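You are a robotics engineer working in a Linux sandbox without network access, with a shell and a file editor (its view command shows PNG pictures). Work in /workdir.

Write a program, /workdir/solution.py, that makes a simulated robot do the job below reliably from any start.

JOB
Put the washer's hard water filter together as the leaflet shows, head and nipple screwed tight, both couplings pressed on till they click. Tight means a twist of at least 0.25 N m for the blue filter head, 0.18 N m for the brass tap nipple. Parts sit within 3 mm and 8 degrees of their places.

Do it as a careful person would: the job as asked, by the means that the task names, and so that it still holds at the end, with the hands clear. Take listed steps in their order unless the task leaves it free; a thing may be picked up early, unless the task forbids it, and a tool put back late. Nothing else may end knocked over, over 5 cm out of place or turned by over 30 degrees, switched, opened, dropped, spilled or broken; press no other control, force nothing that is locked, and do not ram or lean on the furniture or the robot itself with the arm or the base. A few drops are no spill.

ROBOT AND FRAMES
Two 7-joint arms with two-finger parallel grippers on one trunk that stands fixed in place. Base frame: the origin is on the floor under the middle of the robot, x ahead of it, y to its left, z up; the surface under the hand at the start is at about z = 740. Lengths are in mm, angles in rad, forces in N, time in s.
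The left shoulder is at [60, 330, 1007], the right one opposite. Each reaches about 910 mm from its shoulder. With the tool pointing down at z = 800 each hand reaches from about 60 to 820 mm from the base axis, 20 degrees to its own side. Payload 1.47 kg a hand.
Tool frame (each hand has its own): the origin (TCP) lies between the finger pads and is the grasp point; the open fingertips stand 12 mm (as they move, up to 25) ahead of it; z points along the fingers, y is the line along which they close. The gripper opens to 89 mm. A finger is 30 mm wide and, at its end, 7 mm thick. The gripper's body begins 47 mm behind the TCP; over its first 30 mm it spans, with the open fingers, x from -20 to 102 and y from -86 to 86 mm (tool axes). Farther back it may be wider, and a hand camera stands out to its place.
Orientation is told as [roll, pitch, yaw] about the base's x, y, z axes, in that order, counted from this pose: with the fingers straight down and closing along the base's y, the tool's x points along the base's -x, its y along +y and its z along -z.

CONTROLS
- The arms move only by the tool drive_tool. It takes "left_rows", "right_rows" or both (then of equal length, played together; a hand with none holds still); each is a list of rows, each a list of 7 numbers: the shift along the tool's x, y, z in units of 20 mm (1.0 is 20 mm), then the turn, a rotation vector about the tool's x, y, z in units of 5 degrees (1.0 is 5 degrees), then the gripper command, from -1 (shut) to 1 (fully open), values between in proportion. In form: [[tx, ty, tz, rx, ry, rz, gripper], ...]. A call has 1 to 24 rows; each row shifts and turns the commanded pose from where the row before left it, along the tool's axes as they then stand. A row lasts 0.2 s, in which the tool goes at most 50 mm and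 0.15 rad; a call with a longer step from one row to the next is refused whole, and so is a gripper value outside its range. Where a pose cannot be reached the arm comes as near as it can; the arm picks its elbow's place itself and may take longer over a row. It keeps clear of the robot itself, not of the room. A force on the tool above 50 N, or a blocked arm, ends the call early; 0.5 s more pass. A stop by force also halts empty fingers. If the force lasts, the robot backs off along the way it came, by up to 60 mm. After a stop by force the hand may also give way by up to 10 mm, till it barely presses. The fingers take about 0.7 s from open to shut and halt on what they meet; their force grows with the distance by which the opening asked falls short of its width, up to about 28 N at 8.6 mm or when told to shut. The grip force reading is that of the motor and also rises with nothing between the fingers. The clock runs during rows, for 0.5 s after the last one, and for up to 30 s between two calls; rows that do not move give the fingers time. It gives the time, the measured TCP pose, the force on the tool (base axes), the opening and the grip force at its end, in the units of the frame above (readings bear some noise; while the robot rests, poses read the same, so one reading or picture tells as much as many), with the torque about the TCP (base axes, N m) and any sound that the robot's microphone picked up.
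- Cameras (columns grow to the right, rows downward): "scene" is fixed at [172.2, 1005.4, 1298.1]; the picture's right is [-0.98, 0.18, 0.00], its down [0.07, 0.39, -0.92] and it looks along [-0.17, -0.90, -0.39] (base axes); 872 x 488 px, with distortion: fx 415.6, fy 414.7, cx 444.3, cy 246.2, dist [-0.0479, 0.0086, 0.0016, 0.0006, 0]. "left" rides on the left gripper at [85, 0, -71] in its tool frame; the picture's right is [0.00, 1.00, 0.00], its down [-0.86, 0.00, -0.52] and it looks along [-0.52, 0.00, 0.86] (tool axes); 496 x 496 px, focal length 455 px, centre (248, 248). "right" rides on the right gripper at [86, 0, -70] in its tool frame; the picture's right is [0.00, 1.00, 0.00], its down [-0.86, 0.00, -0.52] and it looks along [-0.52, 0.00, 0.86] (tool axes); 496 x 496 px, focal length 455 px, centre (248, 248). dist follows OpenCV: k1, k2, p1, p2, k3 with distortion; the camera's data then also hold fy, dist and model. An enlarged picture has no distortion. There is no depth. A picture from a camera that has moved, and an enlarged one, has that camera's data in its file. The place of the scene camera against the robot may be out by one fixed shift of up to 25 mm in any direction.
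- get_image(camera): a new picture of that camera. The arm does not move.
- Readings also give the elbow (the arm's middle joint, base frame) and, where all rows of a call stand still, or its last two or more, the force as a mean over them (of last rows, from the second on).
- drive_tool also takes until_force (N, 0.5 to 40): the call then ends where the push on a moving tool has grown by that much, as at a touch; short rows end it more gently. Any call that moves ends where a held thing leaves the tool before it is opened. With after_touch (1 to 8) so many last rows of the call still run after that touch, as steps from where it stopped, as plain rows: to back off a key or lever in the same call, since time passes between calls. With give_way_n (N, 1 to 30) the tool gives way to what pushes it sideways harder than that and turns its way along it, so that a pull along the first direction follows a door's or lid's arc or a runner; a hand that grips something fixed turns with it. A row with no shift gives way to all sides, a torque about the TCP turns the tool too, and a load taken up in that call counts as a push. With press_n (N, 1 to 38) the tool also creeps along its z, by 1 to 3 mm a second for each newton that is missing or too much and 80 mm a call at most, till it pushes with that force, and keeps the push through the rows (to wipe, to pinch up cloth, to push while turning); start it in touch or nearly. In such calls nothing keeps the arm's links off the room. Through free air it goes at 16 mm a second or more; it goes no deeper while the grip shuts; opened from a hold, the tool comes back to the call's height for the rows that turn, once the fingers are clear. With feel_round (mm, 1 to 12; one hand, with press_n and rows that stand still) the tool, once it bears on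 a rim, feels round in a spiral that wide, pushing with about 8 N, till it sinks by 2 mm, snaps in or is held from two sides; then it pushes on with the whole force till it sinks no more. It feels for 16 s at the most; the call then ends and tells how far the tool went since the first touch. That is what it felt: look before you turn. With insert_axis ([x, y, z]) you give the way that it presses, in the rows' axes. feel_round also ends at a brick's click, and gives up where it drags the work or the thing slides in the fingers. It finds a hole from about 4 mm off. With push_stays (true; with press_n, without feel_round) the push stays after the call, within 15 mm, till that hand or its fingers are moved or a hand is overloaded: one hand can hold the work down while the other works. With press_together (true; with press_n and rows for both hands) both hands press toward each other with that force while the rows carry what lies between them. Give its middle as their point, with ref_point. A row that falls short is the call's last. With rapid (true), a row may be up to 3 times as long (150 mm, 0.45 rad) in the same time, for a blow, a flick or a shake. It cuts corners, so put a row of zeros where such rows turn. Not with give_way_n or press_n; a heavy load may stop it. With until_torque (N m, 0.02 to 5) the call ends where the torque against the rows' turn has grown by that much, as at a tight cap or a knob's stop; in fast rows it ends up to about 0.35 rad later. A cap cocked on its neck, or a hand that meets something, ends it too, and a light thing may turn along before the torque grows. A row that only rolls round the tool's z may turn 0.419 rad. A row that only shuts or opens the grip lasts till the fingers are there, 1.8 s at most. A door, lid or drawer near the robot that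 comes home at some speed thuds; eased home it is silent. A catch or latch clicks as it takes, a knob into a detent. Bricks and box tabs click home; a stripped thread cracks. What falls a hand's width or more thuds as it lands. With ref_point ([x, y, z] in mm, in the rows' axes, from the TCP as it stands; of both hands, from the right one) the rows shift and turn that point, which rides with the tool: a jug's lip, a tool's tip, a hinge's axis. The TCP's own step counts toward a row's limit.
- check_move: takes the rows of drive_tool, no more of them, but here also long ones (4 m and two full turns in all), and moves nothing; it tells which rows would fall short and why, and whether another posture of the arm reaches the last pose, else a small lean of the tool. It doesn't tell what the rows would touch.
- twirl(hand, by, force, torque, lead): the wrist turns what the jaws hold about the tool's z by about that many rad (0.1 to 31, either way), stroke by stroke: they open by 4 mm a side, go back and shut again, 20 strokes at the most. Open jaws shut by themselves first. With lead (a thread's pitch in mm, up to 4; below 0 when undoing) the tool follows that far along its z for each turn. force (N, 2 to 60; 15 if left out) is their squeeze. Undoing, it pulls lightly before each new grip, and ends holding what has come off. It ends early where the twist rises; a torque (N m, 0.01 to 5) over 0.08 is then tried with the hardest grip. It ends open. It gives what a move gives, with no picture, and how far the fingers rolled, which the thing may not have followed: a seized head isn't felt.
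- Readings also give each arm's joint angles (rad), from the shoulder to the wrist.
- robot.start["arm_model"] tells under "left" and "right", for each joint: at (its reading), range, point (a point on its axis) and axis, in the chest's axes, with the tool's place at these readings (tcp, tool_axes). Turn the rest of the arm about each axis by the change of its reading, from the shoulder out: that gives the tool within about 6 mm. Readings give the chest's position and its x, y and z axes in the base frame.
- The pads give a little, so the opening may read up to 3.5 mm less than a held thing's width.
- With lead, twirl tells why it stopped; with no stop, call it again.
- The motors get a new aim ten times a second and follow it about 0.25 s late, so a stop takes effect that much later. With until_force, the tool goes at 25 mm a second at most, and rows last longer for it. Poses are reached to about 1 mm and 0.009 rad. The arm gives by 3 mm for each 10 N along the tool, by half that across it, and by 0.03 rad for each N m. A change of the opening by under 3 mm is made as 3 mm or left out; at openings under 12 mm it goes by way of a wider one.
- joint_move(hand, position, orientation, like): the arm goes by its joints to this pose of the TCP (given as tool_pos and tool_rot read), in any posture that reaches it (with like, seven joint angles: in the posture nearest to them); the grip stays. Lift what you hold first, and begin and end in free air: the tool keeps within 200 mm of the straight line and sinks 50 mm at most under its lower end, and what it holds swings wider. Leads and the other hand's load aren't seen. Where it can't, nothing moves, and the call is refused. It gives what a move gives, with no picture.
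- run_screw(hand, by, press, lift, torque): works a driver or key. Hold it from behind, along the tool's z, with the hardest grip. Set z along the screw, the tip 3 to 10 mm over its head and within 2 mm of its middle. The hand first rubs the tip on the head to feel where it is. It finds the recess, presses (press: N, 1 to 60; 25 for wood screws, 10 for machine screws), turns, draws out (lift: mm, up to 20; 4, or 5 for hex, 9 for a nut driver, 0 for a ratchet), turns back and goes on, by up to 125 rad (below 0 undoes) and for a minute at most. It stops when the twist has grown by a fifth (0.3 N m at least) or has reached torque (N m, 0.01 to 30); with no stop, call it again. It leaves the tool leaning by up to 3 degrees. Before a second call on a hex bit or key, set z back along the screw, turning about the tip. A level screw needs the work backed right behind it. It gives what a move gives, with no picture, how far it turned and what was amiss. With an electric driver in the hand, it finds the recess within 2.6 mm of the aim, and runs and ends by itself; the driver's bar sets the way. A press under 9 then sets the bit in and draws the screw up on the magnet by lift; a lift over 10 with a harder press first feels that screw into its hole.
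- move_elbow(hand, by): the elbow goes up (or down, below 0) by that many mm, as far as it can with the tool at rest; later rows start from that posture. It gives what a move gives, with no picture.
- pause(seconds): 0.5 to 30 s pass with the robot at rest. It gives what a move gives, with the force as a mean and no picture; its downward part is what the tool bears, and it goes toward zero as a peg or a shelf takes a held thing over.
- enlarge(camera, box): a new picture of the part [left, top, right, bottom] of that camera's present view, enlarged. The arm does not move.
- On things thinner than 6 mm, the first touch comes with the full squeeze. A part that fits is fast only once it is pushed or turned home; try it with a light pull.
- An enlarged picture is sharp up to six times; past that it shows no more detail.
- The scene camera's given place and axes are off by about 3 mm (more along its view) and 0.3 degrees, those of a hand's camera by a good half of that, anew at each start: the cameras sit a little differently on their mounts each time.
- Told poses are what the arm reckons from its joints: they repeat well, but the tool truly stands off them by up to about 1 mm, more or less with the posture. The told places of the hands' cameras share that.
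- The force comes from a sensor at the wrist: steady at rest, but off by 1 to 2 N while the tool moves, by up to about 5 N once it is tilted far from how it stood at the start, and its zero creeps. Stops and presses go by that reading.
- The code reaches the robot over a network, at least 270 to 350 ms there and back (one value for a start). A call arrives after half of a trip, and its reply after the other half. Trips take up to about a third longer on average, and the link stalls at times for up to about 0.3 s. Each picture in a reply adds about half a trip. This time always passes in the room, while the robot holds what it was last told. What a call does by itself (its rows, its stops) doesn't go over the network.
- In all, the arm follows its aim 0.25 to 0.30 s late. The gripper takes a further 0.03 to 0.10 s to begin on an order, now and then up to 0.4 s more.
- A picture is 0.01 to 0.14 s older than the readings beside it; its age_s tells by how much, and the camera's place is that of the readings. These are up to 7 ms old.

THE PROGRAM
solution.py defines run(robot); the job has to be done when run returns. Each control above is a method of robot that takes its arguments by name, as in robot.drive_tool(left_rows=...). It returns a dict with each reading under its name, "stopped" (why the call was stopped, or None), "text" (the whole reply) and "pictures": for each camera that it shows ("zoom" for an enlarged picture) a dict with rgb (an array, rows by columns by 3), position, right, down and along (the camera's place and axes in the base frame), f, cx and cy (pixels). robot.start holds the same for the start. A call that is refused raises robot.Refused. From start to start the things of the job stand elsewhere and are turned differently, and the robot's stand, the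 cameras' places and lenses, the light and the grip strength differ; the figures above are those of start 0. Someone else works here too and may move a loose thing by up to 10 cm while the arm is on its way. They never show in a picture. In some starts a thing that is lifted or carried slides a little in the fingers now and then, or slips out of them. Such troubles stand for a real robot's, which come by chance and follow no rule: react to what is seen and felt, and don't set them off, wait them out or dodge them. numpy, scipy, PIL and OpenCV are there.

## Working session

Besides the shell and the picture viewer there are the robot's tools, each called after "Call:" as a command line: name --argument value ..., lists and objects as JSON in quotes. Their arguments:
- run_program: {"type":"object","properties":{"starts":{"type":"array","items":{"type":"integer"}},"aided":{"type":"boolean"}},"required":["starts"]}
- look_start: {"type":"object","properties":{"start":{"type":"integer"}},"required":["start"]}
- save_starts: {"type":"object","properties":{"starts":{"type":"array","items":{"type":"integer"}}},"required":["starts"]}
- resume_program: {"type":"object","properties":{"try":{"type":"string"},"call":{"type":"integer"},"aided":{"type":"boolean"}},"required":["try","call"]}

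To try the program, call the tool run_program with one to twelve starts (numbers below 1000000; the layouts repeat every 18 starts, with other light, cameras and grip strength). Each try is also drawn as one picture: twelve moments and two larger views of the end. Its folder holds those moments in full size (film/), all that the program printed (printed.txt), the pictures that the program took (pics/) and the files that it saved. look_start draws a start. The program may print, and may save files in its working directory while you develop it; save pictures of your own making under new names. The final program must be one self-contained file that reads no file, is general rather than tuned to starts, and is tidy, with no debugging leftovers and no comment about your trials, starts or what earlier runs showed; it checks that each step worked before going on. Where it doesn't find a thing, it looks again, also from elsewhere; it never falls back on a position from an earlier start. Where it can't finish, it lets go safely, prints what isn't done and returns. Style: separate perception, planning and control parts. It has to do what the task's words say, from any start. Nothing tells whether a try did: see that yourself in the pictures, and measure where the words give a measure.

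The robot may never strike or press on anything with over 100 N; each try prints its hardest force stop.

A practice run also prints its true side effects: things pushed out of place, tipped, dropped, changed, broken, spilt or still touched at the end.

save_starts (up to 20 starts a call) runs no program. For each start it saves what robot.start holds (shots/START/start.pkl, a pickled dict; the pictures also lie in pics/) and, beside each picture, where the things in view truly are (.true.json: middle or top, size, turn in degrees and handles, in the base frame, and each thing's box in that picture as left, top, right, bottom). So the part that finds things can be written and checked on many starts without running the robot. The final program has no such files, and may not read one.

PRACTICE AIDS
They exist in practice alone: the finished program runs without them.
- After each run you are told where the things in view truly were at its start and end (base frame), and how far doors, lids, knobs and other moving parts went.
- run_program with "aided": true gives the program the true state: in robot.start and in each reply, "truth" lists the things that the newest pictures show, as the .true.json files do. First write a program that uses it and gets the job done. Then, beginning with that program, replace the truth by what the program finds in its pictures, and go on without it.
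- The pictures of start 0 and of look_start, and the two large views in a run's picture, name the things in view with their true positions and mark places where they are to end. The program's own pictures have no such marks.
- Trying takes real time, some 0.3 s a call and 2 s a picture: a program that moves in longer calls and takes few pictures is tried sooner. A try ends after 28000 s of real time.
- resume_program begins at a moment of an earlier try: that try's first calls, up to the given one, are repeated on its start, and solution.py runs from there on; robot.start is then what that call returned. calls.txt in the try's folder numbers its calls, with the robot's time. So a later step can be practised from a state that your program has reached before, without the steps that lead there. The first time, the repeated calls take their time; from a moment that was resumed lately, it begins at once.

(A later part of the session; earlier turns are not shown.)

```bash
cd /workdir; cat src/3_planning.py
```

```text
# =====================================================================================
# Planning
# =====================================================================================

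HEADINGS = np.arange(0, 360, 15) * DEG
LEANS = np.array([0, -6, 6, -12, 12, -18, 18]) * DEG
FINGER_HALF_WIDTH = 15.0
STANDOFF = 75.0  # how far back along its fingers a hand waits before it closes in
HOVER = 62.0  # how far over its seat a held part waits
HOLD_OPENING = 78.0
ARMS_APART = 20.0
MIDFIELD = np.array([470.0, -100.0, TABLE])


class Arm:
    """The kinematics of one arm, for many poses at once, with its elbow up."""

    WRIST_REACH = 641.0
    FREE = [0, 1, 3, 4, 5]

    def __init__(self, model, chest):
        self.at, self.limits = np.array(model["at"]), np.array(model["range"])
        self.points, self.axes = chest.apply(model["point"]), unit(model["axis"]) @ chest.R.T
        self.tool = chest @ Pose(np.array(model["tcp"]), Rotation.from_matrix(np.transpose(model["tool_axes"])).as_matrix())
        self.shoulder = self.points[0]
        place, heading = ((260, 530, 1080), -50) if self.shoulder[1] > 0 else ((280, -365, 1080), 80)
        self.parking = Pose(np.array(place, float), tool_axes(heading * DEG))
        self.parked = self.solve([self.parking])[0]

    def forward(self, angles):
        """The tool's places and axes, and a point on each joint's axis with that axis."""
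        count = len(angles)
        turns = turn((self.axes * (angles - self.at)[..., None]).reshape(-1, 3)).reshape(count, 7, 3, 3)
        rotation, shift = np.tile(np.eye(3), (count, 1, 1)), np.zeros((count, 3))
        points, axes = np.empty((count, 7, 3)), np.empty((count, 7, 3))
        for i in range(7):
            points[:, i], axes[:, i] = rotation @ self.points[i] + shift, rotation @ self.axes[i]
            rotation = rotation @ turns[:, i]
            shift = points[:, i] - rotation @ self.points[i]
        return shift + rotation @ self.tool.p, rotation @ self.tool.R, points, axes

    def solve(self, poses):
        """Joint angles for the poses, and how awkward each posture is (inf where there is none)."""
        places, goals = np.array([pose.p for pose in poses]), np.array([pose.R for pose in poses])
        outward = places - 247 * goals[..., 2] - self.shoulder
        angles = np.tile([0.0, 0.2, 0.0, 1.7, 0.0, 1.2, 0.0], (len(poses), 1))
        angles[:, 0] = self.axes[0, 2] * np.arctan2(outward[:, 1], outward[:, 0])
        for _ in range(18):
            tips, frames, points, axes = self.forward(angles)
            error = np.hstack([(places - tips) / 300, goals[..., 2] - frames[..., 2]])
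            slopes = np.concatenate([np.cross(axes, tips[:, None] - points) / 300,
                                     np.cross(axes, frames[:, None, :, 2])], 2)[:, self.FREE]
            step = np.linalg.solve(slopes @ slopes.transpose(0, 2, 1) + 1e-3 * np.eye(5), slopes @ error[..., None])[..., 0]
            angles[:, self.FREE] += step * 0.5 / np.maximum(np.abs(step).max(1, keepdims=True), 0.5)
        tips, frames, points, _ = self.forward(angles)
        across = np.einsum("nij,ni->nj", frames, goals[..., 0])
        angles[:, 6] = wrap(np.sign(self.axes[6] @ self.tool.z) * np.arctan2(across[:, 1], across[:, 0]))
        spare = np.minimum(angles - self.limits[:, 0], self.limits[:, 1] - angles).min(1)
        stretch = np.linalg.norm(points[:, 5] - self.shoulder, axis=1)
        cost = (2 * ramp(spare, 0.5, 0.1) + 3 * ramp(stretch, 590, self.WRIST_REACH) + 3 * ramp(stretch, 280, 180)
                + 5 * ramp(angles[:, 5], 0.7, 0.3) + ramp(np.abs(angles[:, 4]), 0.8, 1.8))
        possible = ((np.linalg.norm(places - tips, axis=1) < 2) & (np.linalg.norm(error, axis=1) < 0.02) & (spare > 0.12)
                    & (stretch < self.WRIST_REACH) & (angles[:, 5] > 0.3))
        return angles, np.where(possible, cost, np.inf)


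def spread_over(*spans, spacing=17.0):
    """Points on the faces of a box."""
    grids = [np.linspace(low, high, max(2, int(abs(high - low) / spacing) + 2)) for low, high in spans]
    return [point for point in product(*grids) if any(v in span for v, span in zip(point, spans))]


@lru_cache(maxsize=100)
def hand_points(opening):
    """Points on the fingers, and on the rest of the hand with its camera, in the tool frame."""
    tip, inner = finger_reach(opening), opening / 2
    finger = (spread_over((-15, 15), (inner, inner + 7), (tip, tip - 11))
              + spread_over((-15, 15), (inner + 13, inner + 14), (tip - 11, tip - 37)))
    link = [point for x in (-12, 12) for point in np.linspace((x, inner + 22, tip - 34), (x, 53 + 0.4 * opening, -35 - 0.35 * opening), 4)]
    camera = [(x, y, z) for x, z in ((74, -79), (99, -64), (111, -84), (86, -98), (92, -81), (62, -106), (45, -117))
              for y in (-14, 0, 14)]
    body = (spread_over((-22, 28), (-53, 53), (-45, -100)) + spread_over((-38, 38), (-50, 50), (-110, -180), spacing=25.0)
            + spread_over((-57, -40), (-25, 25), (-80, -118), spacing=25.0))
    mirror = np.array([1, -1, 1])
    return np.vstack([finger, finger * mirror]), np.vstack([link, link * mirror, camera, body])


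def outline_points(part):
    """Points on a part's outside, in its own frame."""
    if part is BOWL:
        return np.vstack([part.shape.rim[::8], outline_points(FLANGE) + UP * (NECK_TOP - 3)])
    return np.concatenate([Solid.around(radius, height, HEADINGS[::2]) for radius, height in part.shape.corners])


@dataclass
class World:
    """What is believed: the room, the loose things and what has been fitted so far."""

    room: Room = field(default_factory=Room)
    things: dict = field(default_factory=dict)
    fitted: dict = field(default_factory=dict)  # the height of each fitted part's origin
    fast: set = field(default_factory=set)  # the parts that were felt to get tight or heard to click
    last_seen: dict = field(default_factory=dict)
    rest: np.ndarray = None  # where the ring's wooden rest stands
    station: np.ndarray = None  # where the bowl was found to be well placed

    def forget(self, part):
        self.last_seen[part] = self.things.pop(part).middle

    def seat(self, part, height):
        """The part upright at this height over its place in the filter."""
        bowl = self.things[BOWL].pose
        aside = SPIGOT_PLACE if part in (GREY_COUPLING, SPIGOT) else 0.0
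        return Thing(part, bowl @ Pose(np.array([aside, 0.0, height]), np.eye(3)))

    def landmark(self, part=None):
        """What shows best where this part's seat is."""
        if part is GREY_COUPLING:
            return self.seat(SPIGOT, BASE_HEIGHT)
        for top in (NIPPLE, HEAD):
            if top in self.fitted:
                return self.seat(top, self.fitted[top])
        return self.seat(ROD, ROD_HEIGHT)

    def posts_of(self, thing, ignore=()):
        """Upright cylinders (x, y, radius, top) that contain the thing."""
        shape = thing.part.shape
        if thing.part is not BOWL:
            ends = [thing.pose.p + thing.pose.z * shape.height * k for k in (0.25, 0.75)]
            lying = np.hypot(*thing.pose.z[:2])
            top = thing.middle[2] + shape.height / 2 * abs(thing.pose.z[2]) + shape.radius * lying
            return [(*end[:2], shape.radius + 3 * lying, top) for end in ends]
        spans = [(x, 31.0, BASE_HEIGHT) for x in (-5.0, 20.0, 45.0)] + [(0.0, 28.0, NECK_TOP), (SPIGOT_PLACE, 7.0, SPIGOT_TOP)]
        spans += [(SPIGOT_PLACE * (part is GREY_COUPLING), part.shape.radius, height + part.shape.height)
                  for part, height in self.fitted.items() if part not in ignore]
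        return [(*thing.pose.apply([x, 0, 0])[:2], radius, TABLE + top) for x, radius, top in spans]

    def posts(self, ignore=()):
        posts = [post for part, thing in self.things.items() if part not in ignore for post in self.posts_of(thing, ignore)]
        if BOWL not in self.things and BOWL in self.last_seen:
            posts.append((*self.last_seen[BOWL][:2], 130.0, TABLE + 185))
        if self.rest is not None and RING not in ignore:
            posts.append((*self.rest[:2], REST_RADIUS, TABLE + REST_HEIGHT))
        return np.array(posts + self.room.clutter).reshape(-1, 4)

    def room_at(self, places, ignore=()):
        """How much bare table there is round each place."""
        posts = self.posts(ignore)
        gaps = np.linalg.norm(places[:, None, :2] - posts[:, :2], axis=2) - posts[:, 2]
        return np.minimum(gaps.min(1, initial=np.inf), self.room.inset(places) - 15)


@dataclass(frozen=True)
class Grasp:
    """Where a hand takes a thing, and how the thing then sits in its tool frame."""

    hand: object
    pose: Pose
    load: Thing
    width: float
    cost: float

    @property
    def opening(self):
        return self.width + {RING: 10.0, BOWL: 24.0}.get(self.load.part, 18.0)


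def fingers_at(tips, axes, width):
    """The tool pose that puts the middle of the fingertips here."""
    return Pose(tips - finger_reach(width) * axes[:, 2], axes)


def backed_off(pose, distance=STANDOFF):
    return pose.shifted(-distance * pose.z)


def top_grasps(hand, thing, lean, higher=0.0):
    """Grasps of an upright thing from above, with the hand leaning so far toward its camera."""
    part = thing.part
    upright = thing.pose if part is BOWL else Pose(thing.pose.p, np.eye(3))
    walls = product((RING_WALL, -RING_WALL), (0, 5 * DEG, 10 * DEG)) if part is RING else [(0.0, 0.0)]
    for (aside, side), heading in product(walls, HEADINGS):
        axes = tool_axes(heading, lean)
        tips = upright.p + UP * (part.tips + higher + 9 * abs(np.sin(lean))) + aside * axes[:, 1]
        load = Thing(part, fingers_at(tips, axes, part.width).inverse() @ upright)
        pose = fingers_at(tips, tool_axes(heading, lean, side * np.sign(aside)), part.width)
        swing = abs(load.pose.R[0, 0]) if part is BOWL else 0.0
        yield Grasp(hand, pose, load, part.width, (0.45 * abs(lean) + 0.5 * side) / DEG + swing)


def rim_grasps(hand, ring):
    """Grasps of the wall of a ring that lies on the rim of the neck; the higher it is there, the better."""
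    for heading, aside in product(HEADINGS, (RING_WALL, -RING_WALL)):
        axes = tool_axes(heading)
        outward = aside * axes[:, 1]
        tips = at_height(ring.pose.p + outward * np.cos(ring.tilt), TABLE + NECK_TOP + 0.8)
        pose = fingers_at(tips, axes, RING.width)
        yield Grasp(hand, pose, Thing(RING, pose.inverse() @ ring.pose), RING.width, 15 * outward @ ring.pose.z)


def side_grasps(hand, thing, leans, side=0.0):
    """Grasps across a lying thing, with the hand leaning toward its top and by `side` round its axis."""
    part, heading = thing.part, thing.heading
    lying = Pose(thing.pose.p, tilted(heading, thing.tilt))
    for lean, camera_low in product(leans, (True, False)):
        axes = tool_axes(heading, lean) if camera_low else tool_axes(heading + np.pi, -lean)
        half_edge = FINGER_HALF_WIDTH * (level(heading) * np.cos(lean) - UP * np.sin(lean))
        rise = TABLE + 2.0 + 22 * abs(side) + max(-2 * half_edge[2], 0.0) - lying.p[2]
        corner = lying.p + UP * rise + level(heading) * (1.5 - rise * lying.z[2]) / np.sin(thing.tilt)
        load = fingers_at(corner + half_edge, axes, part.girth).inverse() @ lying
        yield Grasp(hand, lying.rolled(side) @ load.inverse(), Thing(part, load), part.girth, 0.4 * abs(side) / DEG)


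def cheapest(options, costs, what):
    if not len(options) or not np.isfinite(np.min(costs)):
        raise NoWay(f"no way to {what}")
    return options[int(np.argmin(costs))]


class Planner:
    """Chooses poses and routes that the arms reach and that keep clear of everything."""

    def __init__(self, world, hands):
        self.world, self.hands = world, hands
        self.dead_ends = []  # hands and poses to which no route was found

    @staticmethod
    def _balls(places, frames, joints):
        """Centres and radii of balls that contain an arm; the last three contain its hand."""
        chain = [joints[:, 0], joints[:, 3], joints[:, 5], places - 247 * frames[..., 2], places - 170 * frames[..., 2]]
        centres = [start + k * (end - start) for start, end, count in zip(chain, chain[1:], (4, 6, 2, 2))
                   for k in np.arange(1, count + 1) / count]
        centres += [places + frames @ point for point in ([0, 0, -100], [0, 0, -30], [85, 0, -85])]
        return np.stack(centres, 1), np.repeat([65.0, 62.0, 52.0, 42.0, 62.0, 35.0], (4, 6, 2, 2, 2, 1))

    def clearance(self, hand, angles, opening, poses=None, load=None, ignore=(), landing=False):
        """The least gap round hand, load and arm in each posture.

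        Goal `poses` count on the other arm being parked. In a `landing` fingers and load may come to the table.
        """
        other = next(h for h in self.hands if h is not hand)
        places, frames, joints, _ = hand.arm.forward(angles)
        if poses is not None:
            places, frames = np.array([pose.p for pose in poses]), np.array([pose.R for pose in poses])
        fingers, body = hand_points(round(opening))
        carried = load.pose.apply(outline_points(load.part)) if load else np.zeros((0, 3))
        points = places[:, None] + np.vstack([body, fingers, carried]) @ frames.transpose(0, 2, 1)
        centres, radii = self._balls(places, frames, joints)
        its_centres, its_radii = self._balls(*other.arm.forward(other.joints[None] if poses is None else other.arm.parked)[:3])
        between = np.linalg.norm(centres[:, :, None] - its_centres, axis=3) - radii[:, None] - its_radii
        centres, radii = centres[:, :-3], radii[:-3]
        gaps = [points[:, :len(body) if landing else None, 2] - TABLE, self.world.room.clearance(points),
                centres[..., 2] - TABLE - radii, self.world.room.clearance(centres) - radii, between.min(2) - ARMS_APART]
        lowest = points[..., 2].min(0)
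        for x, y, radius, top in self.world.posts(ignore):
            low = points[:, lowest < top + 40]
            beside, above = np.hypot(low[..., 0] - x, low[..., 1] - y) - radius, low[..., 2] - top
            gaps.append(np.where((beside > 0) & (above > 0), np.hypot(beside, above), np.maximum(beside, above)))
            beside, above = np.hypot(centres[..., 0] - x, centres[..., 1] - y), np.maximum(centres[..., 2] - top, 0)
            gaps.append(np.hypot(beside, above) - radii - radius)
        return np.min([gap.min(1, initial=np.inf) for gap in gaps], 0)

    def rate(self, hand, poses, opening, least=3.0, **surroundings):
        """How awkward each pose is for the hand: inf where it is out of reach or has too little room."""
        angles, costs = hand.arm.solve(poses)
        places, frames = np.array([pose.p for pose in poses]), np.array([pose.R for pose in poses])
        costs += 6 * ramp(-np.sign(hand.arm.shoulder[1]) * places[:, 1], 180, 380)
        for end in (pose for its_hand, pose in self.dead_ends if its_hand is hand):
            costs += 25 * ((np.linalg.norm(places - end.p, axis=1) < 40) & (np.sum(frames * end.R, (1, 2)) > 2.6))
< truncated lines 270-276 >
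...oses, opening, ignore=(), load=None):
        """As `rate`, for poses to which the hand comes along its fingers."""
        costs = self.rate(hand, poses, opening, ignore=ignore, load=load, landing=True)
        for distance, least in ((STANDOFF / 2, 3.0), (STANDOFF, 8.0)):
            some = np.flatnonzero(np.isfinite(costs))
            if len(some):
                standoffs = [backed_off(poses[i], distance) for i in some]
                costs[some] += 0.3 * self.rate(hand, standoffs, opening, least, ignore=ignore)
        return costs

    def ranked(self, grasps):
        """Those of the grasps that can be made, the easiest first."""
        rated = []
        for hand in self.hands:
            own = [grasp for grasp in grasps if grasp.hand is hand]
            if own:
                costs = self.rate_landings(hand, [grasp.pose for grasp in own], own[0].opening, [own[0].load.part])
                rated += [replace(g, cost=g.cost + c) for g, c in zip(own, costs) if np.isfinite(g.cost + c)]
        return sorted(rated, key=lambda grasp: grasp.cost)

    # Fitting parts

    def seatings(self, hand, step, load, width):
        """Tool poses that hold the load on the rim of its seat, and how awkward each is."""
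        mouth, depth = self.world.seat(step.part, step.mouth).pose, step.mouth - (step.home if step.clicks else step.lodged)
        poses = [mouth.rolled(heading) @ load.pose.inverse() for heading in HEADINGS]
        ignore = [step.part] if step.part is GREY_COUPLING else [step.part, BOWL]
        costs = self.rate(hand, [pose.shifted(-depth * UP) for pose in poses], width + 12, ignore=ignore, landing=True)
        costs += 0.3 * self.rate(hand, [pose.shifted(HOVER * UP) for pose in poses], width + 12, ignore=ignore)
        over_all = max(HOVER, 210 - step.mouth) if YELLOW_COUPLING in self.world.fitted else HOVER
        return poses, costs + 0.5 * hand.arm.solve([pose.shifted(over_all * UP) for pose in poses])[1]

    def grasp_to_fit(self, thing, step):
        """The best grasp of an upright part with which it can also be fitted, or None."""
        grasps = []
        for hand, lean in product(self.hands, (0.0,) if thing.part is RING else LEANS):
            own = list(top_grasps(hand, thing, lean))
            onward = self.seatings(hand, step, own[0].load, thing.part.width)[1].min()
            grasps += [replace(grasp, cost=grasp.cost + onward) for grasp in own if np.isfinite(onward)]
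        return next(iter(self.ranked(grasps)), None)

    def grasp_on_seat(self, step, seen):
        """The best grasp of a part on its seat."""
        grasps, costs = [], []
        for hand, lean in product(self.hands, LEANS if step.clicks else (0.0,)):
            own = list(rim_grasps(hand, seen) if step.part is RING else top_grasps(hand, seen, lean))
            ignore = [step.part] if step.part is GREY_COUPLING else [BOWL]
            ratings = self.rate_landings(hand, [grasp.pose for grasp in own], own[0].width + 12, ignore)
            grasps += own
            costs += [grasp.cost + rating for grasp, rating in zip(own, ratings)]
        return cheapest(grasps, costs, f"take hold of the {step.part.name}")

    def fingertips_at(self, tips, opening):
        """A hand and its pose, pointing down, with the middle of its fingertips here."""
        poses = [fingers_at(tips, tool_axes(heading), opening) for heading in HEADINGS]
        costs = [self.rate_landings(hand, poses, opening, [BOWL]) for hand in self.hands]
        return cheapest(list(product(self.hands, poses)), np.concatenate(costs), "reach the top of the filter")

    # Moving things about on the table

    def _places(self, spacing):
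        places = np.array(list(product(np.arange(300, 680, spacing), np.arange(-420, 200, spacing), [TABLE])))
        return places[self.world.room.inset(places) > 55]

    def free_spots(self, hand, part, near, count):
        """Roomy places on the table that the hand reaches with ease, not too far from here."""
        places = self._places(20.0)
        room = self.world.room_at(places, [part])
        reach = np.linalg.norm((places - hand.arm.shoulder)[:, :2], axis=1)
        costs = (0.06 * np.linalg.norm(places - near, axis=1) + 0.2 * np.maximum(np.abs(reach - 470) - 60, 0)
                 - np.minimum(room, 90) + 0.4 * np.maximum(170 - self.world.room.inset(places), 0))
        if BOWL in self.world.things:
            costs += 0.5 * np.maximum(190 - np.linalg.norm(places - self.world.things[BOWL].pose.p, axis=1), 0)
        spots = []
        for i in np.argsort(costs):
            if room[i] > part.shape.radius + 20 and len(spots) < count and all(level_distance(places[i], s) > 70 for s in spots):
                spots.append(places[i])
        return spots

    def _landings(self, hand, load, opening, goals_for):
        goals, costs = goals_for(hand)
        poses = [goal.pose @ load.pose.inverse() for goal in goals]
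        return goals, (costs + self.rate_landings(hand, poses, opening, [load.part], load) if goals else costs)

    def _best_move(self, grasps, goals_for, what):
        """The best of the grasps for reaching one of the goals, which `goals_for` lists with their costs."""
        goals_for = lru_cache(goals_for)
        costs = [grasp.cost + self._landings(grasp.hand, grasp.load, grasp.opening, goals_for)[1].min(initial=np.inf)
                 for grasp in grasps]
        return cheapest([replace(grasp, cost=cost) for grasp, cost in zip(grasps, costs)], costs, what), goals_for

    def landing(self, hand, goals_for):
        """The best of the goals for what the hand holds, as it holds it."""
        return cheapest(*self._landings(hand, hand.load, hand.opening + 18, goals_for), f"put the {hand.load.part.name} down")

    def _resting_goals(self, hand, part, near, tilts):
        ways = list(product(enumerate(self.free_spots(hand, part, at_height(near, TABLE), 5)), HEADINGS[::2], tilts))
        return ([resting(part, spot, heading, tilt) for (_, spot), heading, tilt in ways],
                np.array([0.5 * rank + 8 * (tilt - tilts[0]) for (rank, _), _, tilt in ways]))

    def stand_up(self, thing):
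        """How to take a lying thing and set it on its foot; let go a little aslant, it rights itself."""
        leans = np.arange(25, 61, 5) * DEG
        grasps = self.ranked([grasp for hand in self.hands for grasp in side_grasps(hand, thing, leans)])
        return self._best_move(grasps[:7], lambda hand: self._resting_goals(hand, thing.part, thing.middle, (6 * DEG, 14 * DEG)),
                               f"stand the {thing.part.name} up")

    def shift(self, thing):
        """How to bring a thing, as it rests, to where there is more room to handle it."""
        lying = thing.tilt > 30 * DEG

        def goals_for(hand):
            goals, costs = self._resting_goals(hand, thing.part, MIDFIELD, (thing.tilt * lying,))
            if lying and goals:
                onward = [list(side_grasps(hand, goal, [50 * DEG]))[1] for goal in goals]
                costs = costs + self.rate_landings(hand, [g.pose for g in onward], onward[0].opening, [thing.part])
            return goals, costs

        if lying:
            grasps = [g for hand, side in product(self.hands, (0, -10, 10, -18, 18))
                      for g in side_grasps(hand, thing, np.arange(-30, 31, 10) * DEG, side * DEG)]
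        else:
            leans = (0,) if thing.part is RING else (0, -10, 10, -20)
            grasps = [g for hand, lean in product(self.hands, leans) for g in top_grasps(hand, thing, lean * DEG)]
        return self._best_move(self.ranked(grasps)[:3], goals_for, f"shift the {thing.part.name}")

    def prepare(self, thing):
        """How to make a thing fit to be taken: stand it up if it lies and that is easy enough, else shift it."""
        moves, costs = [], []
        for plan, detour in ((self.stand_up, 0.0), (self.shift, 14.0))[thing.tilt < 30 * DEG:]:
            if min(costs, default=np.inf) > detour:
                with suppress(NoWay):
                    moves.append(plan(thing))
                    costs.append(moves[-1][0].cost + detour)
        return cheapest(moves, costs, f"handle the {thing.part.name}")

    def put_aside(self, hand):
        """Where to set down what the hand holds, in the attitude in which it is held."""
        held = Thing(hand.load.part, hand.pose @ hand.load.pose)
        tilts = (held.tilt,) if held.tilt > 30 * DEG else (0.0,)
        return self.landing(hand, lambda _: self._resting_goals(hand, held.part, held.middle, tilts))

    # The bowl's station

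    @staticmethod
    def hold_pose(bowl):
        """Where the left hand pinches the base, leaning in over the spigot."""
        axes = tool_axes(heading_of(bowl.R[:, 0]), 37 * DEG)
        return fingers_at(bowl.apply([55.0, 0.0, 2.0]) - FINGER_HALF_WIDTH * axes[:, 0], axes, 2 * BASE_HALF_WIDTH)

    def rate_stations(self, bowls):
        """How awkward the job would be with the bowl at each of these poses."""
        left = self.hands[0]
        gone = [BOWL] + [step.part for step in LEAFLET[:4]] + [HEAD]
        costs = self.rate_landings(left, [self.hold_pose(bowl) for bowl in bowls], HOLD_OPENING, gone)
        costs += np.array([4 * abs(wrap(heading_of(bowl.R[:, 0]) - 80 * DEG)) ** 2 for bowl in bowls])
        for hand, height in zip(self.hands, (220.0, 290.0)):
            away = [heading_of(bowl.p - hand.arm.shoulder) for bowl in bowls]
            costs += hand.arm.solve([Pose(bowl.p + height * UP, tool_axes(h)) for bowl, h in zip(bowls, away)])[1]
            costs += [3 * ramp(level_distance(bowl.p, hand.arm.shoulder), 540, 660) for bowl in bowls]
        axis, toe = (self.world.room_at(np.array([bowl.apply([x, 0, 0]) for bowl in bowls]), [BOWL]) for x in (0, 45))
        return np.where(np.minimum(axis, toe) < 42, np.inf, costs + 8 * ramp(axis, 105, 45) ** 2 + 2 * ramp(toe, 70, 40))

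    def move_to_station(self):
        """How to bring the bowl to where both hands can work on it; None if it is well placed."""
        bowl = self.world.things[BOWL]
        places = self._places(20.0)
        places = places[(self.world.room_at(places, [BOWL]) > 42) & (places[:, 1] > -220)]
        stations = [Pose(place, tilted(heading * DEG)) for place in places for heading in (55, 75, 95)]
        costs = self.rate_stations([bowl.pose] + stations)
        if costs[0] < costs.min() + 3:
            return None
        costs = costs[1:] + 0.004 * np.array([level_distance(station.p, bowl.pose.p) for station in stations])
        best = np.argsort(costs)[:25]
        higher = 24.0 if HEAD in self.world.fast else 0.0
        grasps = self.ranked([g for hand, lean in product(self.hands, (0, -8, 8)) for g in top_grasps(hand, bowl, lean * DEG, higher)])
        return self._best_move(grasps[:14], lambda _: ([Thing(BOWL, stations[i]) for i in best], costs[best]), "move the bowl")

    def screwing_grip(self, hand, point):
        """The roll of a grip at this point on the filter from which the wrist turns freely both ways."""
        grips = [Pose(point, tool_axes(heading)) for heading in HEADINGS]
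        costs = self.rate(hand, grips, 66, ignore=[BOWL]) + 2 * np.abs(hand.arm.solve(grips)[0][:, 6])
        return cheapest(grips, costs, "turn the part")

    # Looking and travelling

    def viewpoint(self, hands, target, distance, slope, heading):
        """A hand and its pose to see the target from this far, as nearly as may be from this side."""
        options, costs = [], []
        for hand in hands:
            mount = hand.lens.mount
            frames = [tool_axes(heading + offset, np.arccos(-mount.z[0]) - slope) for offset in HEADINGS]
            poses = [Pose(target - axes @ (mount.p + distance * mount.z), axes) for axes in frames]
            options += [(hand, pose) for pose in poses]
            costs += list(self.rate(hand, poses, hand.opening, 20.0) + 6 * np.abs(wrap(HEADINGS)))
        return cheapest(options, costs, "get a view")

    def opposite_views(self, hand, point):
        """Four poses over a point: from two opposite sides, each near and far."""
        rounds = [[Pose(point + UP * height, tool_axes(heading + side)) for side, height in
                   ((0, 110), (0, 35), (np.pi, 35), (np.pi, 110))] for heading in HEADINGS]
        costs = self.rate(hand, sum(rounds, []), hand.opening, 10.0).reshape(-1, 4).sum(1)
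        return cheapest(rounds, costs, "look at the bowl from both sides")

    def _leg_is_clear(self, hand, start, end):
        """Whether the straight way between two postures has room, and more of it far from its ends."""
        angles = np.linspace(start, end, 8 + int(12 * np.abs(end - start).max()))
        places, frames = hand.arm.forward(angles)[:2]
        astray = np.linalg.norm(np.cross(places - places[0], unit(places[-1] - places[0])), axis=1).max()
        if astray > 180 or places[:, 2].min() < min(places[[0, -1], 2]) - 40:
            return False
        gaps = self.clearance(hand, angles, hand.opening, load=hand.load, ignore=[hand.load.part] if hand.load else ())
        sweep = level_distance(places[0], places[-1]) + 100 * np.linalg.norm(turn_between(frames[0], frames[-1]))
        growth = np.linspace(0, 0.1 * sweep, len(gaps))
        return (gaps >= np.minimum(np.minimum(gaps[0] + growth, gaps[-1] + growth[::-1]) - 3, 22)).all()

    def routes(self, hand, goal):
        """Clear routes to the goal, the shortest first, as lists of (pose, joint angles)."""
        def above(pose):
            outward = at_height(pose.p - hand.arm.shoulder, 0.0)
            ways = [UP, UP - 0.45 * unit(outward)][:1 + (np.linalg.norm(outward) > 590)]
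            return [pose.shifted(way * (z - pose.p[2])) for z in (835, 875, 925, 985, 1050) if z > pose.p[2] + 10 for way in ways]

        side = np.sign(hand.arm.shoulder[1])
        hubs = [Pose(np.array([x, y * side, 1060.0]), tool_axes(heading))
                for x, y in ((300, 365), (430, 200), (450, 0))
                for heading in (heading_of(hand.pose.R[:, 0]), heading_of(goal.R[:, 0]), -0.3 * side)]
        poses, stages = [hand.pose, goal], []
        for stage in (above(hand.pose), hubs, above(goal)):
            stages.append([()] + [(len(poses) + i,) for i in range(len(stage))])
            poses += stage
        angles, costs = hand.arm.solve(poses)
        angles[0], costs[0] = hand.joints, 0.0
        ways = [(0, *sum(stops, ()), 1) for stops in product(*stages)]
        ways = [way for way in ways if np.isfinite(costs[list(way)]).all()]
        is_clear = lru_cache(None)(lambda start, end: self._leg_is_clear(hand, angles[start], angles[end]))
        for way in sorted(ways, key=lambda way: (0.4 + np.linalg.norm(np.diff(angles[list(way)], axis=0), axis=1)).sum()):
            if is_clear(*way[-2:]) and all(is_clear(*leg) for leg in zip(way, way[1:])):
                yield [(poses[i], angles[i]) for i in way[1:]]
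```

```bash
cd /workdir; sed -n 265,280p src/3_planning.py; sed -n 1,300p src/4_control.py
```

```text
        angles, costs = hand.arm.solve(poses)
        places, frames = np.array([pose.p for pose in poses]), np.array([pose.R for pose in poses])
        costs += 6 * ramp(-np.sign(hand.arm.shoulder[1]) * places[:, 1], 180, 380)
        for end in (pose for its_hand, pose in self.dead_ends if its_hand is hand):
            costs += 25 * ((np.linalg.norm(places - end.p, axis=1) < 40) & (np.sum(frames * end.R, (1, 2)) > 2.6))
        some = np.flatnonzero(np.isfinite(costs))
        if len(some):
            gaps = self.clearance(hand, angles[some], opening, [poses[i] for i in some], **surroundings)
            costs[some] += np.where(gaps < least, np.inf, 12 * np.exp(-np.maximum(gaps, 0) / 11))
        return costs

    def rate_landings(self, hand, poses, opening, ignore=(), load=None):
        """As `rate`, for poses to which the hand comes along its fingers."""
        costs = self.rate(hand, poses, opening, ignore=ignore, load=load, landing=True)
        for distance, least in ((STANDOFF / 2, 3.0), (STANDOFF, 8.0)):
            some = np.flatnonzero(np.isfinite(costs))
# =====================================================================================
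# Control
# =====================================================================================

FULLY_OPEN = 89.0
TOUCH = 3.5  # N
NUDGE = 12.0  # N
PRESS = 38.0  # N
SNUG = 3.6  # how far the ring is drawn past the middle of the neck: its play, and what the arm falls short by


class Refusal(Trouble):
    """The robot would not make a move."""


class Link:
    """The line to the robot; it keeps the newest readings."""

    def __init__(self, robot):
        self.robot, self.reading = robot, robot.start

    def call(self, control, **arguments):
        try:
            reply = getattr(self.robot, control)(**arguments)
        except self.robot.Refused as refusal:
            raise Refusal(f"{control} was refused: {refusal}") from None
        if "left_tool_pos" in reply:
            self.reading = reply
        return reply


class Hand:
    """One arm with its gripper and camera. `aim` is the commanded pose, `load` what it holds."""

    def __init__(self, link, side):
        self.link, self.side = link, side
        start = link.reading
        self.arm = Arm(start["arm_model"][side], Pose(np.array(start["chest position"], float), np.transpose(start["chest axes"])))
        self.lens = Lens(start["pictures"][side], self.pose)
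        self.aim, self.asked = self.pose, min(self.opening, FULLY_OPEN)
        self.load = None
        self.steadying = False

    def _read(self, name):
        return np.array(self.link.reading[f"{self.side}_{name}"], float)

    @property
    def pose(self):
        return Pose(self._read("tool_pos"), Rotation.from_euler("xyz", self._read("tool_rot")).as_matrix() @ TOOL_DOWN)

    @property
    def opening(self):
        return float(self._read("opening"))

    @property
    def joints(self):
        return self._read("joint angles")

    @property
    def load_height(self):
        return float((self.pose @ self.load.pose).p[2] - TABLE)

    def view(self, focus, radius=None, past_load=True):
        """A picture: the whole view, or an enlargement of a ball round the focus."""
        if radius is None:
            picture = self.link.call("get_image", camera=self.side)["pictures"][self.side]
        else:
            box = self.lens.box_round(self.pose, focus, radius)
            picture = self.link.call("enlarge", camera=self.side, box=box)["pictures"]["zoom"]
        if self.lens.cast is None:
            self.lens.learn_cast(picture)
        view = View(picture, self.lens, self.pose, self.opening, focus)
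        if self.load and past_load:
            view.cover((view.tool @ self.load.pose).apply(outline_points(self.load.part)), 1.5)
        return view

    @property
    def slack(self):
        """Whether the fingers have closed in as far as they were asked to."""
        return self.opening < self.asked + 1.5

    def _check_load(self):
        if self.load and self.slack:
            raise Trouble(f"the {self.load.part.name} has slipped")

    def follow(self, poses, **guards):
        """Go through the poses, one row each; return the robot's replies."""
        replies = []
        for first in range(0, len(poses), 24):
            batch = poses[first:first + 24]
            steps = [start.inverse() @ end for start, end in zip([self.aim, *batch], batch)]
            rows = [[*map(float, step.p / 20), *map(float, turn_between(np.eye(3), step.R) / (5 * DEG)),
                     float(2 * self.asked / FULLY_OPEN - 1)] for step in steps]
            replies.append(self.link.call("drive_tool", **{f"{self.side}_rows": rows}, **guards))
            strayed = np.linalg.norm(self.pose.p - batch[-1].p) > 3 and "until_force" not in guards
            self.aim = self.pose if replies[-1]["stopped"] or strayed else batch[-1]
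            self._check_load()
            if replies[-1]["stopped"]:
                break
        return replies

    @staticmethod
    def line(start, goal, step):
        rotation = turn_between(start.R, goal.R)
        count = int(max(np.linalg.norm(goal.p - start.p) / step, np.linalg.norm(rotation) / 0.14)) + 1
        return [Pose(start.p + k * (goal.p - start.p), turn(k * rotation) @ start.R) for k in np.arange(1, count + 1) / count]

    def slide(self, goal, step=20.0):
        """Go straight to the goal, through free air."""
        stopped = self.follow(self.line(self.aim, goal, step))[-1]["stopped"]
        if stopped:
            raise Trouble(stopped)

    def feel(self, goal, slow=10.0, force=TOUCH):
        """Go straight toward the goal, the last stretch slowly; tell whether something was touched."""
        way = goal.p - self.aim.p
        brink = goal.shifted(-unit(way) * slow)
        quick = self.line(self.aim, brink, 10.0) if np.linalg.norm(way) > slow + 2 else []
        poses = quick + (self.line(brink if quick else self.aim, goal, 1.3) if slow or not quick else [])
        return bool(self.follow(poses, until_force=force)[-1]["stopped"])

    def trim(self, goal):
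        """Go to the goal and take up what the arm falls short of it by; tell whether the way was free."""
        if self.feel(goal, 0.0, 6.0):
            return False
        short = goal.p - self.pose.p
        if np.linalg.norm(short[:2]) > 0.25:
            self.slide(self.aim.shifted(short))
        return True

    def swing(self, goal, angles):
        """Go to the goal by the joints."""
        reply = self.link.call("joint_move", hand=self.side, position=goal.p.tolist(), like=angles.tolist(),
                               orientation=Rotation.from_matrix(goal.R @ TOOL_DOWN).as_euler("xyz").tolist())
        self.aim = self.pose if reply["stopped"] else goal
        self._check_load()
        if reply["stopped"]:
            raise Trouble(reply["stopped"])

    def twirl(self, twist, pitch):
        """Screw down what stands between the fingers, by a good turn; tell whether it is tight."""
        reply = self.link.call("twirl", hand=self.side, by=8.0, force=20, torque=twist, lead=pitch)
        self.aim, self.asked = self.pose, min(self.opening, FULLY_OPEN)
        return "rose to the torque" in reply["text"]

    def open_to(self, width):
        if abs(width - self.asked) > 1:
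            self.asked = float(np.clip(width, 0, FULLY_OPEN))
            self.follow([self.aim])

    def close_on(self, width):
        """Squeeze something this wide; tell whether it is there."""
        self.open_to(max(width - 11, 4.5))
        return max(width - 4.5, self.asked + 1.5) < self.opening < width + 3.5

    def let_go(self, width):
        self.load = None
        self.open_to(width)


class Mover:
    """Takes the hands about the room."""

    def __init__(self, planner):
        self.planner, self.hands = planner, planner.hands

    def _go(self, hand, goal):
        if np.linalg.norm(goal.p - hand.pose.p) < 2 and np.linalg.norm(turn_between(hand.pose.R, goal.R)) < 0.03:
            return
        for route in islice(self.planner.routes(hand, goal), 6):
            try:
                for pose, angles in route:
                    hand.swing(pose, angles)
                return
            except Refusal:
                continue
        self.planner.dead_ends.append((hand, goal))
        raise NoWay(f"no clear way for the {hand.side} hand")

    def park(self, hand):
        self._go(hand, hand.arm.parking)

    def travel(self, hand, goal):
        """Take a hand to the goal, with the other one out of the way unless it is needed."""
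        other = next(h for h in self.hands if h is not hand)
        if not other.steadying:
            try:
                self.park(other)
            except NoWay:
                self.park(hand)
                self.park(other)
        self._go(hand, goal)


class Scout:
    """Points the cameras at things and keeps the world up to date with what they show."""

    SURVEY = ((500, 130, 185), (480, -130, 175), (440, -410, 150), (660, -300, 165))

    def __init__(self, world, mover):
        self.world, self.mover, self.hands = world, mover, mover.hands
        self.sides = cycle((70 * DEG, 100 * DEG, 50 * DEG))

    def _take_up(self, hands, target, distance, slope, heading):
        """Bring one of the hands to where its camera looks at the target."""
        hand, pose = self.mover.planner.viewpoint(hands, target, distance, slope, heading)
        if not hand.load:
            hand.open_to(FULLY_OPEN)
        self.mover.travel(hand, pose)
        return hand

    def _view_from(self, target, distance, slope, heading):
        hand = self._take_up(self.hands[:1] if target[1] > 60 else self.hands[1:], target, distance, slope, heading)
        return hand, hand.view(target)

    def _recognise(self, hand, view, wanted):
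        """Look closely at each spot that might be a wanted part, and keep the best sighting of each."""
        things = self.world.things
        if BOWL in things and BOWL not in wanted:
            view.cover(things[BOWL].pose.apply(np.vstack([outline_points(FLANGE) + UP * z for z in (BASE_HEIGHT, PORT_TOP)])))

        def vacant(place):
            taken = (thing.middle for thing in things.values() if thing.match > 0.62 or thing.part not in wanted)
            return self.world.room.holds(place) and all(level_distance(place, other) > 28 for other in taken)

        guesses = sorted((guess for part in wanted for guess in detect(view, part, vacant)), key=BY_MATCH, reverse=True)
        visited = []
        for guess in guesses:
            needed = things[guess.part].match - 0.1 if guess.part in things else 0.3
            if guess.match < needed or not vacant(guess.middle) or any(level_distance(guess.middle, v) < 20 for v in visited):
                continue
            visited.append(guess.middle)
            best = identify(hand.view(guess.middle, 95 if guess.part is BOWL else 48), guess)
            if best.part in wanted and best.match > (things[best.part].match if best.part in things else GOOD_MATCH):
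                things[best.part] = best

    def survey(self):
        """Look over the whole table."""
        for x, y, heading in self.SURVEY:
            hand, view = self._view_from(np.array([x, y, TABLE]), 560, 66 * DEG, heading * DEG)
            self.world.room.add(view)
            self._recognise(hand, view, [BOWL] + [step.part for step in LEAFLET])
        if not self.world.things:
            raise Trouble("none of the parts is to be seen")
        self.world.room.measure(self.world.things.values())

    def search(self, part):
        """Look for a part whose place isn't known, where it was and then everywhere; tell whether it is found."""
        lookouts = [(self.world.last_seen[part], 400, 70, 180)] if part in self.world.last_seen else []
        lookouts += [((x, y), 560, 66, heading) for x, y, heading in self.SURVEY]
        lookouts += [((x, y), 430, 60, 180 - np.sign(y) * 60) for x in (380, 620) for y in (-380, -130, 130)]
        for place, distance, slope, heading in lookouts:
            if part in self.world.things:
                break
            try:
                self._recognise(*self._view_from(at_height(place, TABLE), distance, slope * DEG, heading * DEG), [part])
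            except Trouble:
                continue
        return part in self.world.things

    def locate(self, part):
        if not self.search(part):
            raise Trouble(f"the {part.name} is nowhere to be seen")
        return self.world.things[part]

    def confirm(self, hand, part):
        """Look at a part from where the hand is; it has to be about where it was."""
        thing = self.world.things[part]
        focus, radius = (thing.pose.apply([15, 0, 35]), 85) if part is BOWL else (thing.middle, part.shape.radius + 28)
        seen = recheck(hand.view(focus, radius), thing)
        if seen.match < (0.28 if level_distance(seen.middle, thing.middle) < 5 else GOOD_MATCH):
            self.world.forget(part)
            raise Trouble(f"the {part.name} is not where it was")
        self.world.things[part] = seen
        return seen

    def sight_landmark(self, hand, part=None):
        """Measure where the seat for this part is, and put the bowl there."""
        for again in (False, True):
            if again or part is GREY_COUPLING:
                self.confirm(hand, BOWL)
            landmark = self.world.landmark(part)
            view = hand.view(landmark.middle, landmark.part.shape.radius + 14)
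            seen = fit_landmark(view, landmark)
            if seen.match > 0.42:
                bowl = self.world.things[BOWL]
                self.world.things[BOWL] = replace(bowl, pose=bowl.pose.shifted(at_height(seen.pose.p - landmark.pose.p, 0)))
                return view, seen
        raise Hidden(f"the {landmark.part.name} does not show clearly")

    def sight_load(self, hand):
        """Measure how the held part sits between the fingers."""
        held = Thing(hand.load.part, hand.pose @ hand.load.pose)
        seen = fit_in_hand(hand.view(held.middle, held.part.shape.radius + 20, past_load=False), hand.load)
        if seen.match < POOR_MATCH:
            raise Trouble(f"the {held.part.name} does not show clearly in the hand")
        hand.load = seen

    def calibrate(self, hand):
        """Learn how the hand's camera truly sits, from opposite views of the top of the filter."""
```

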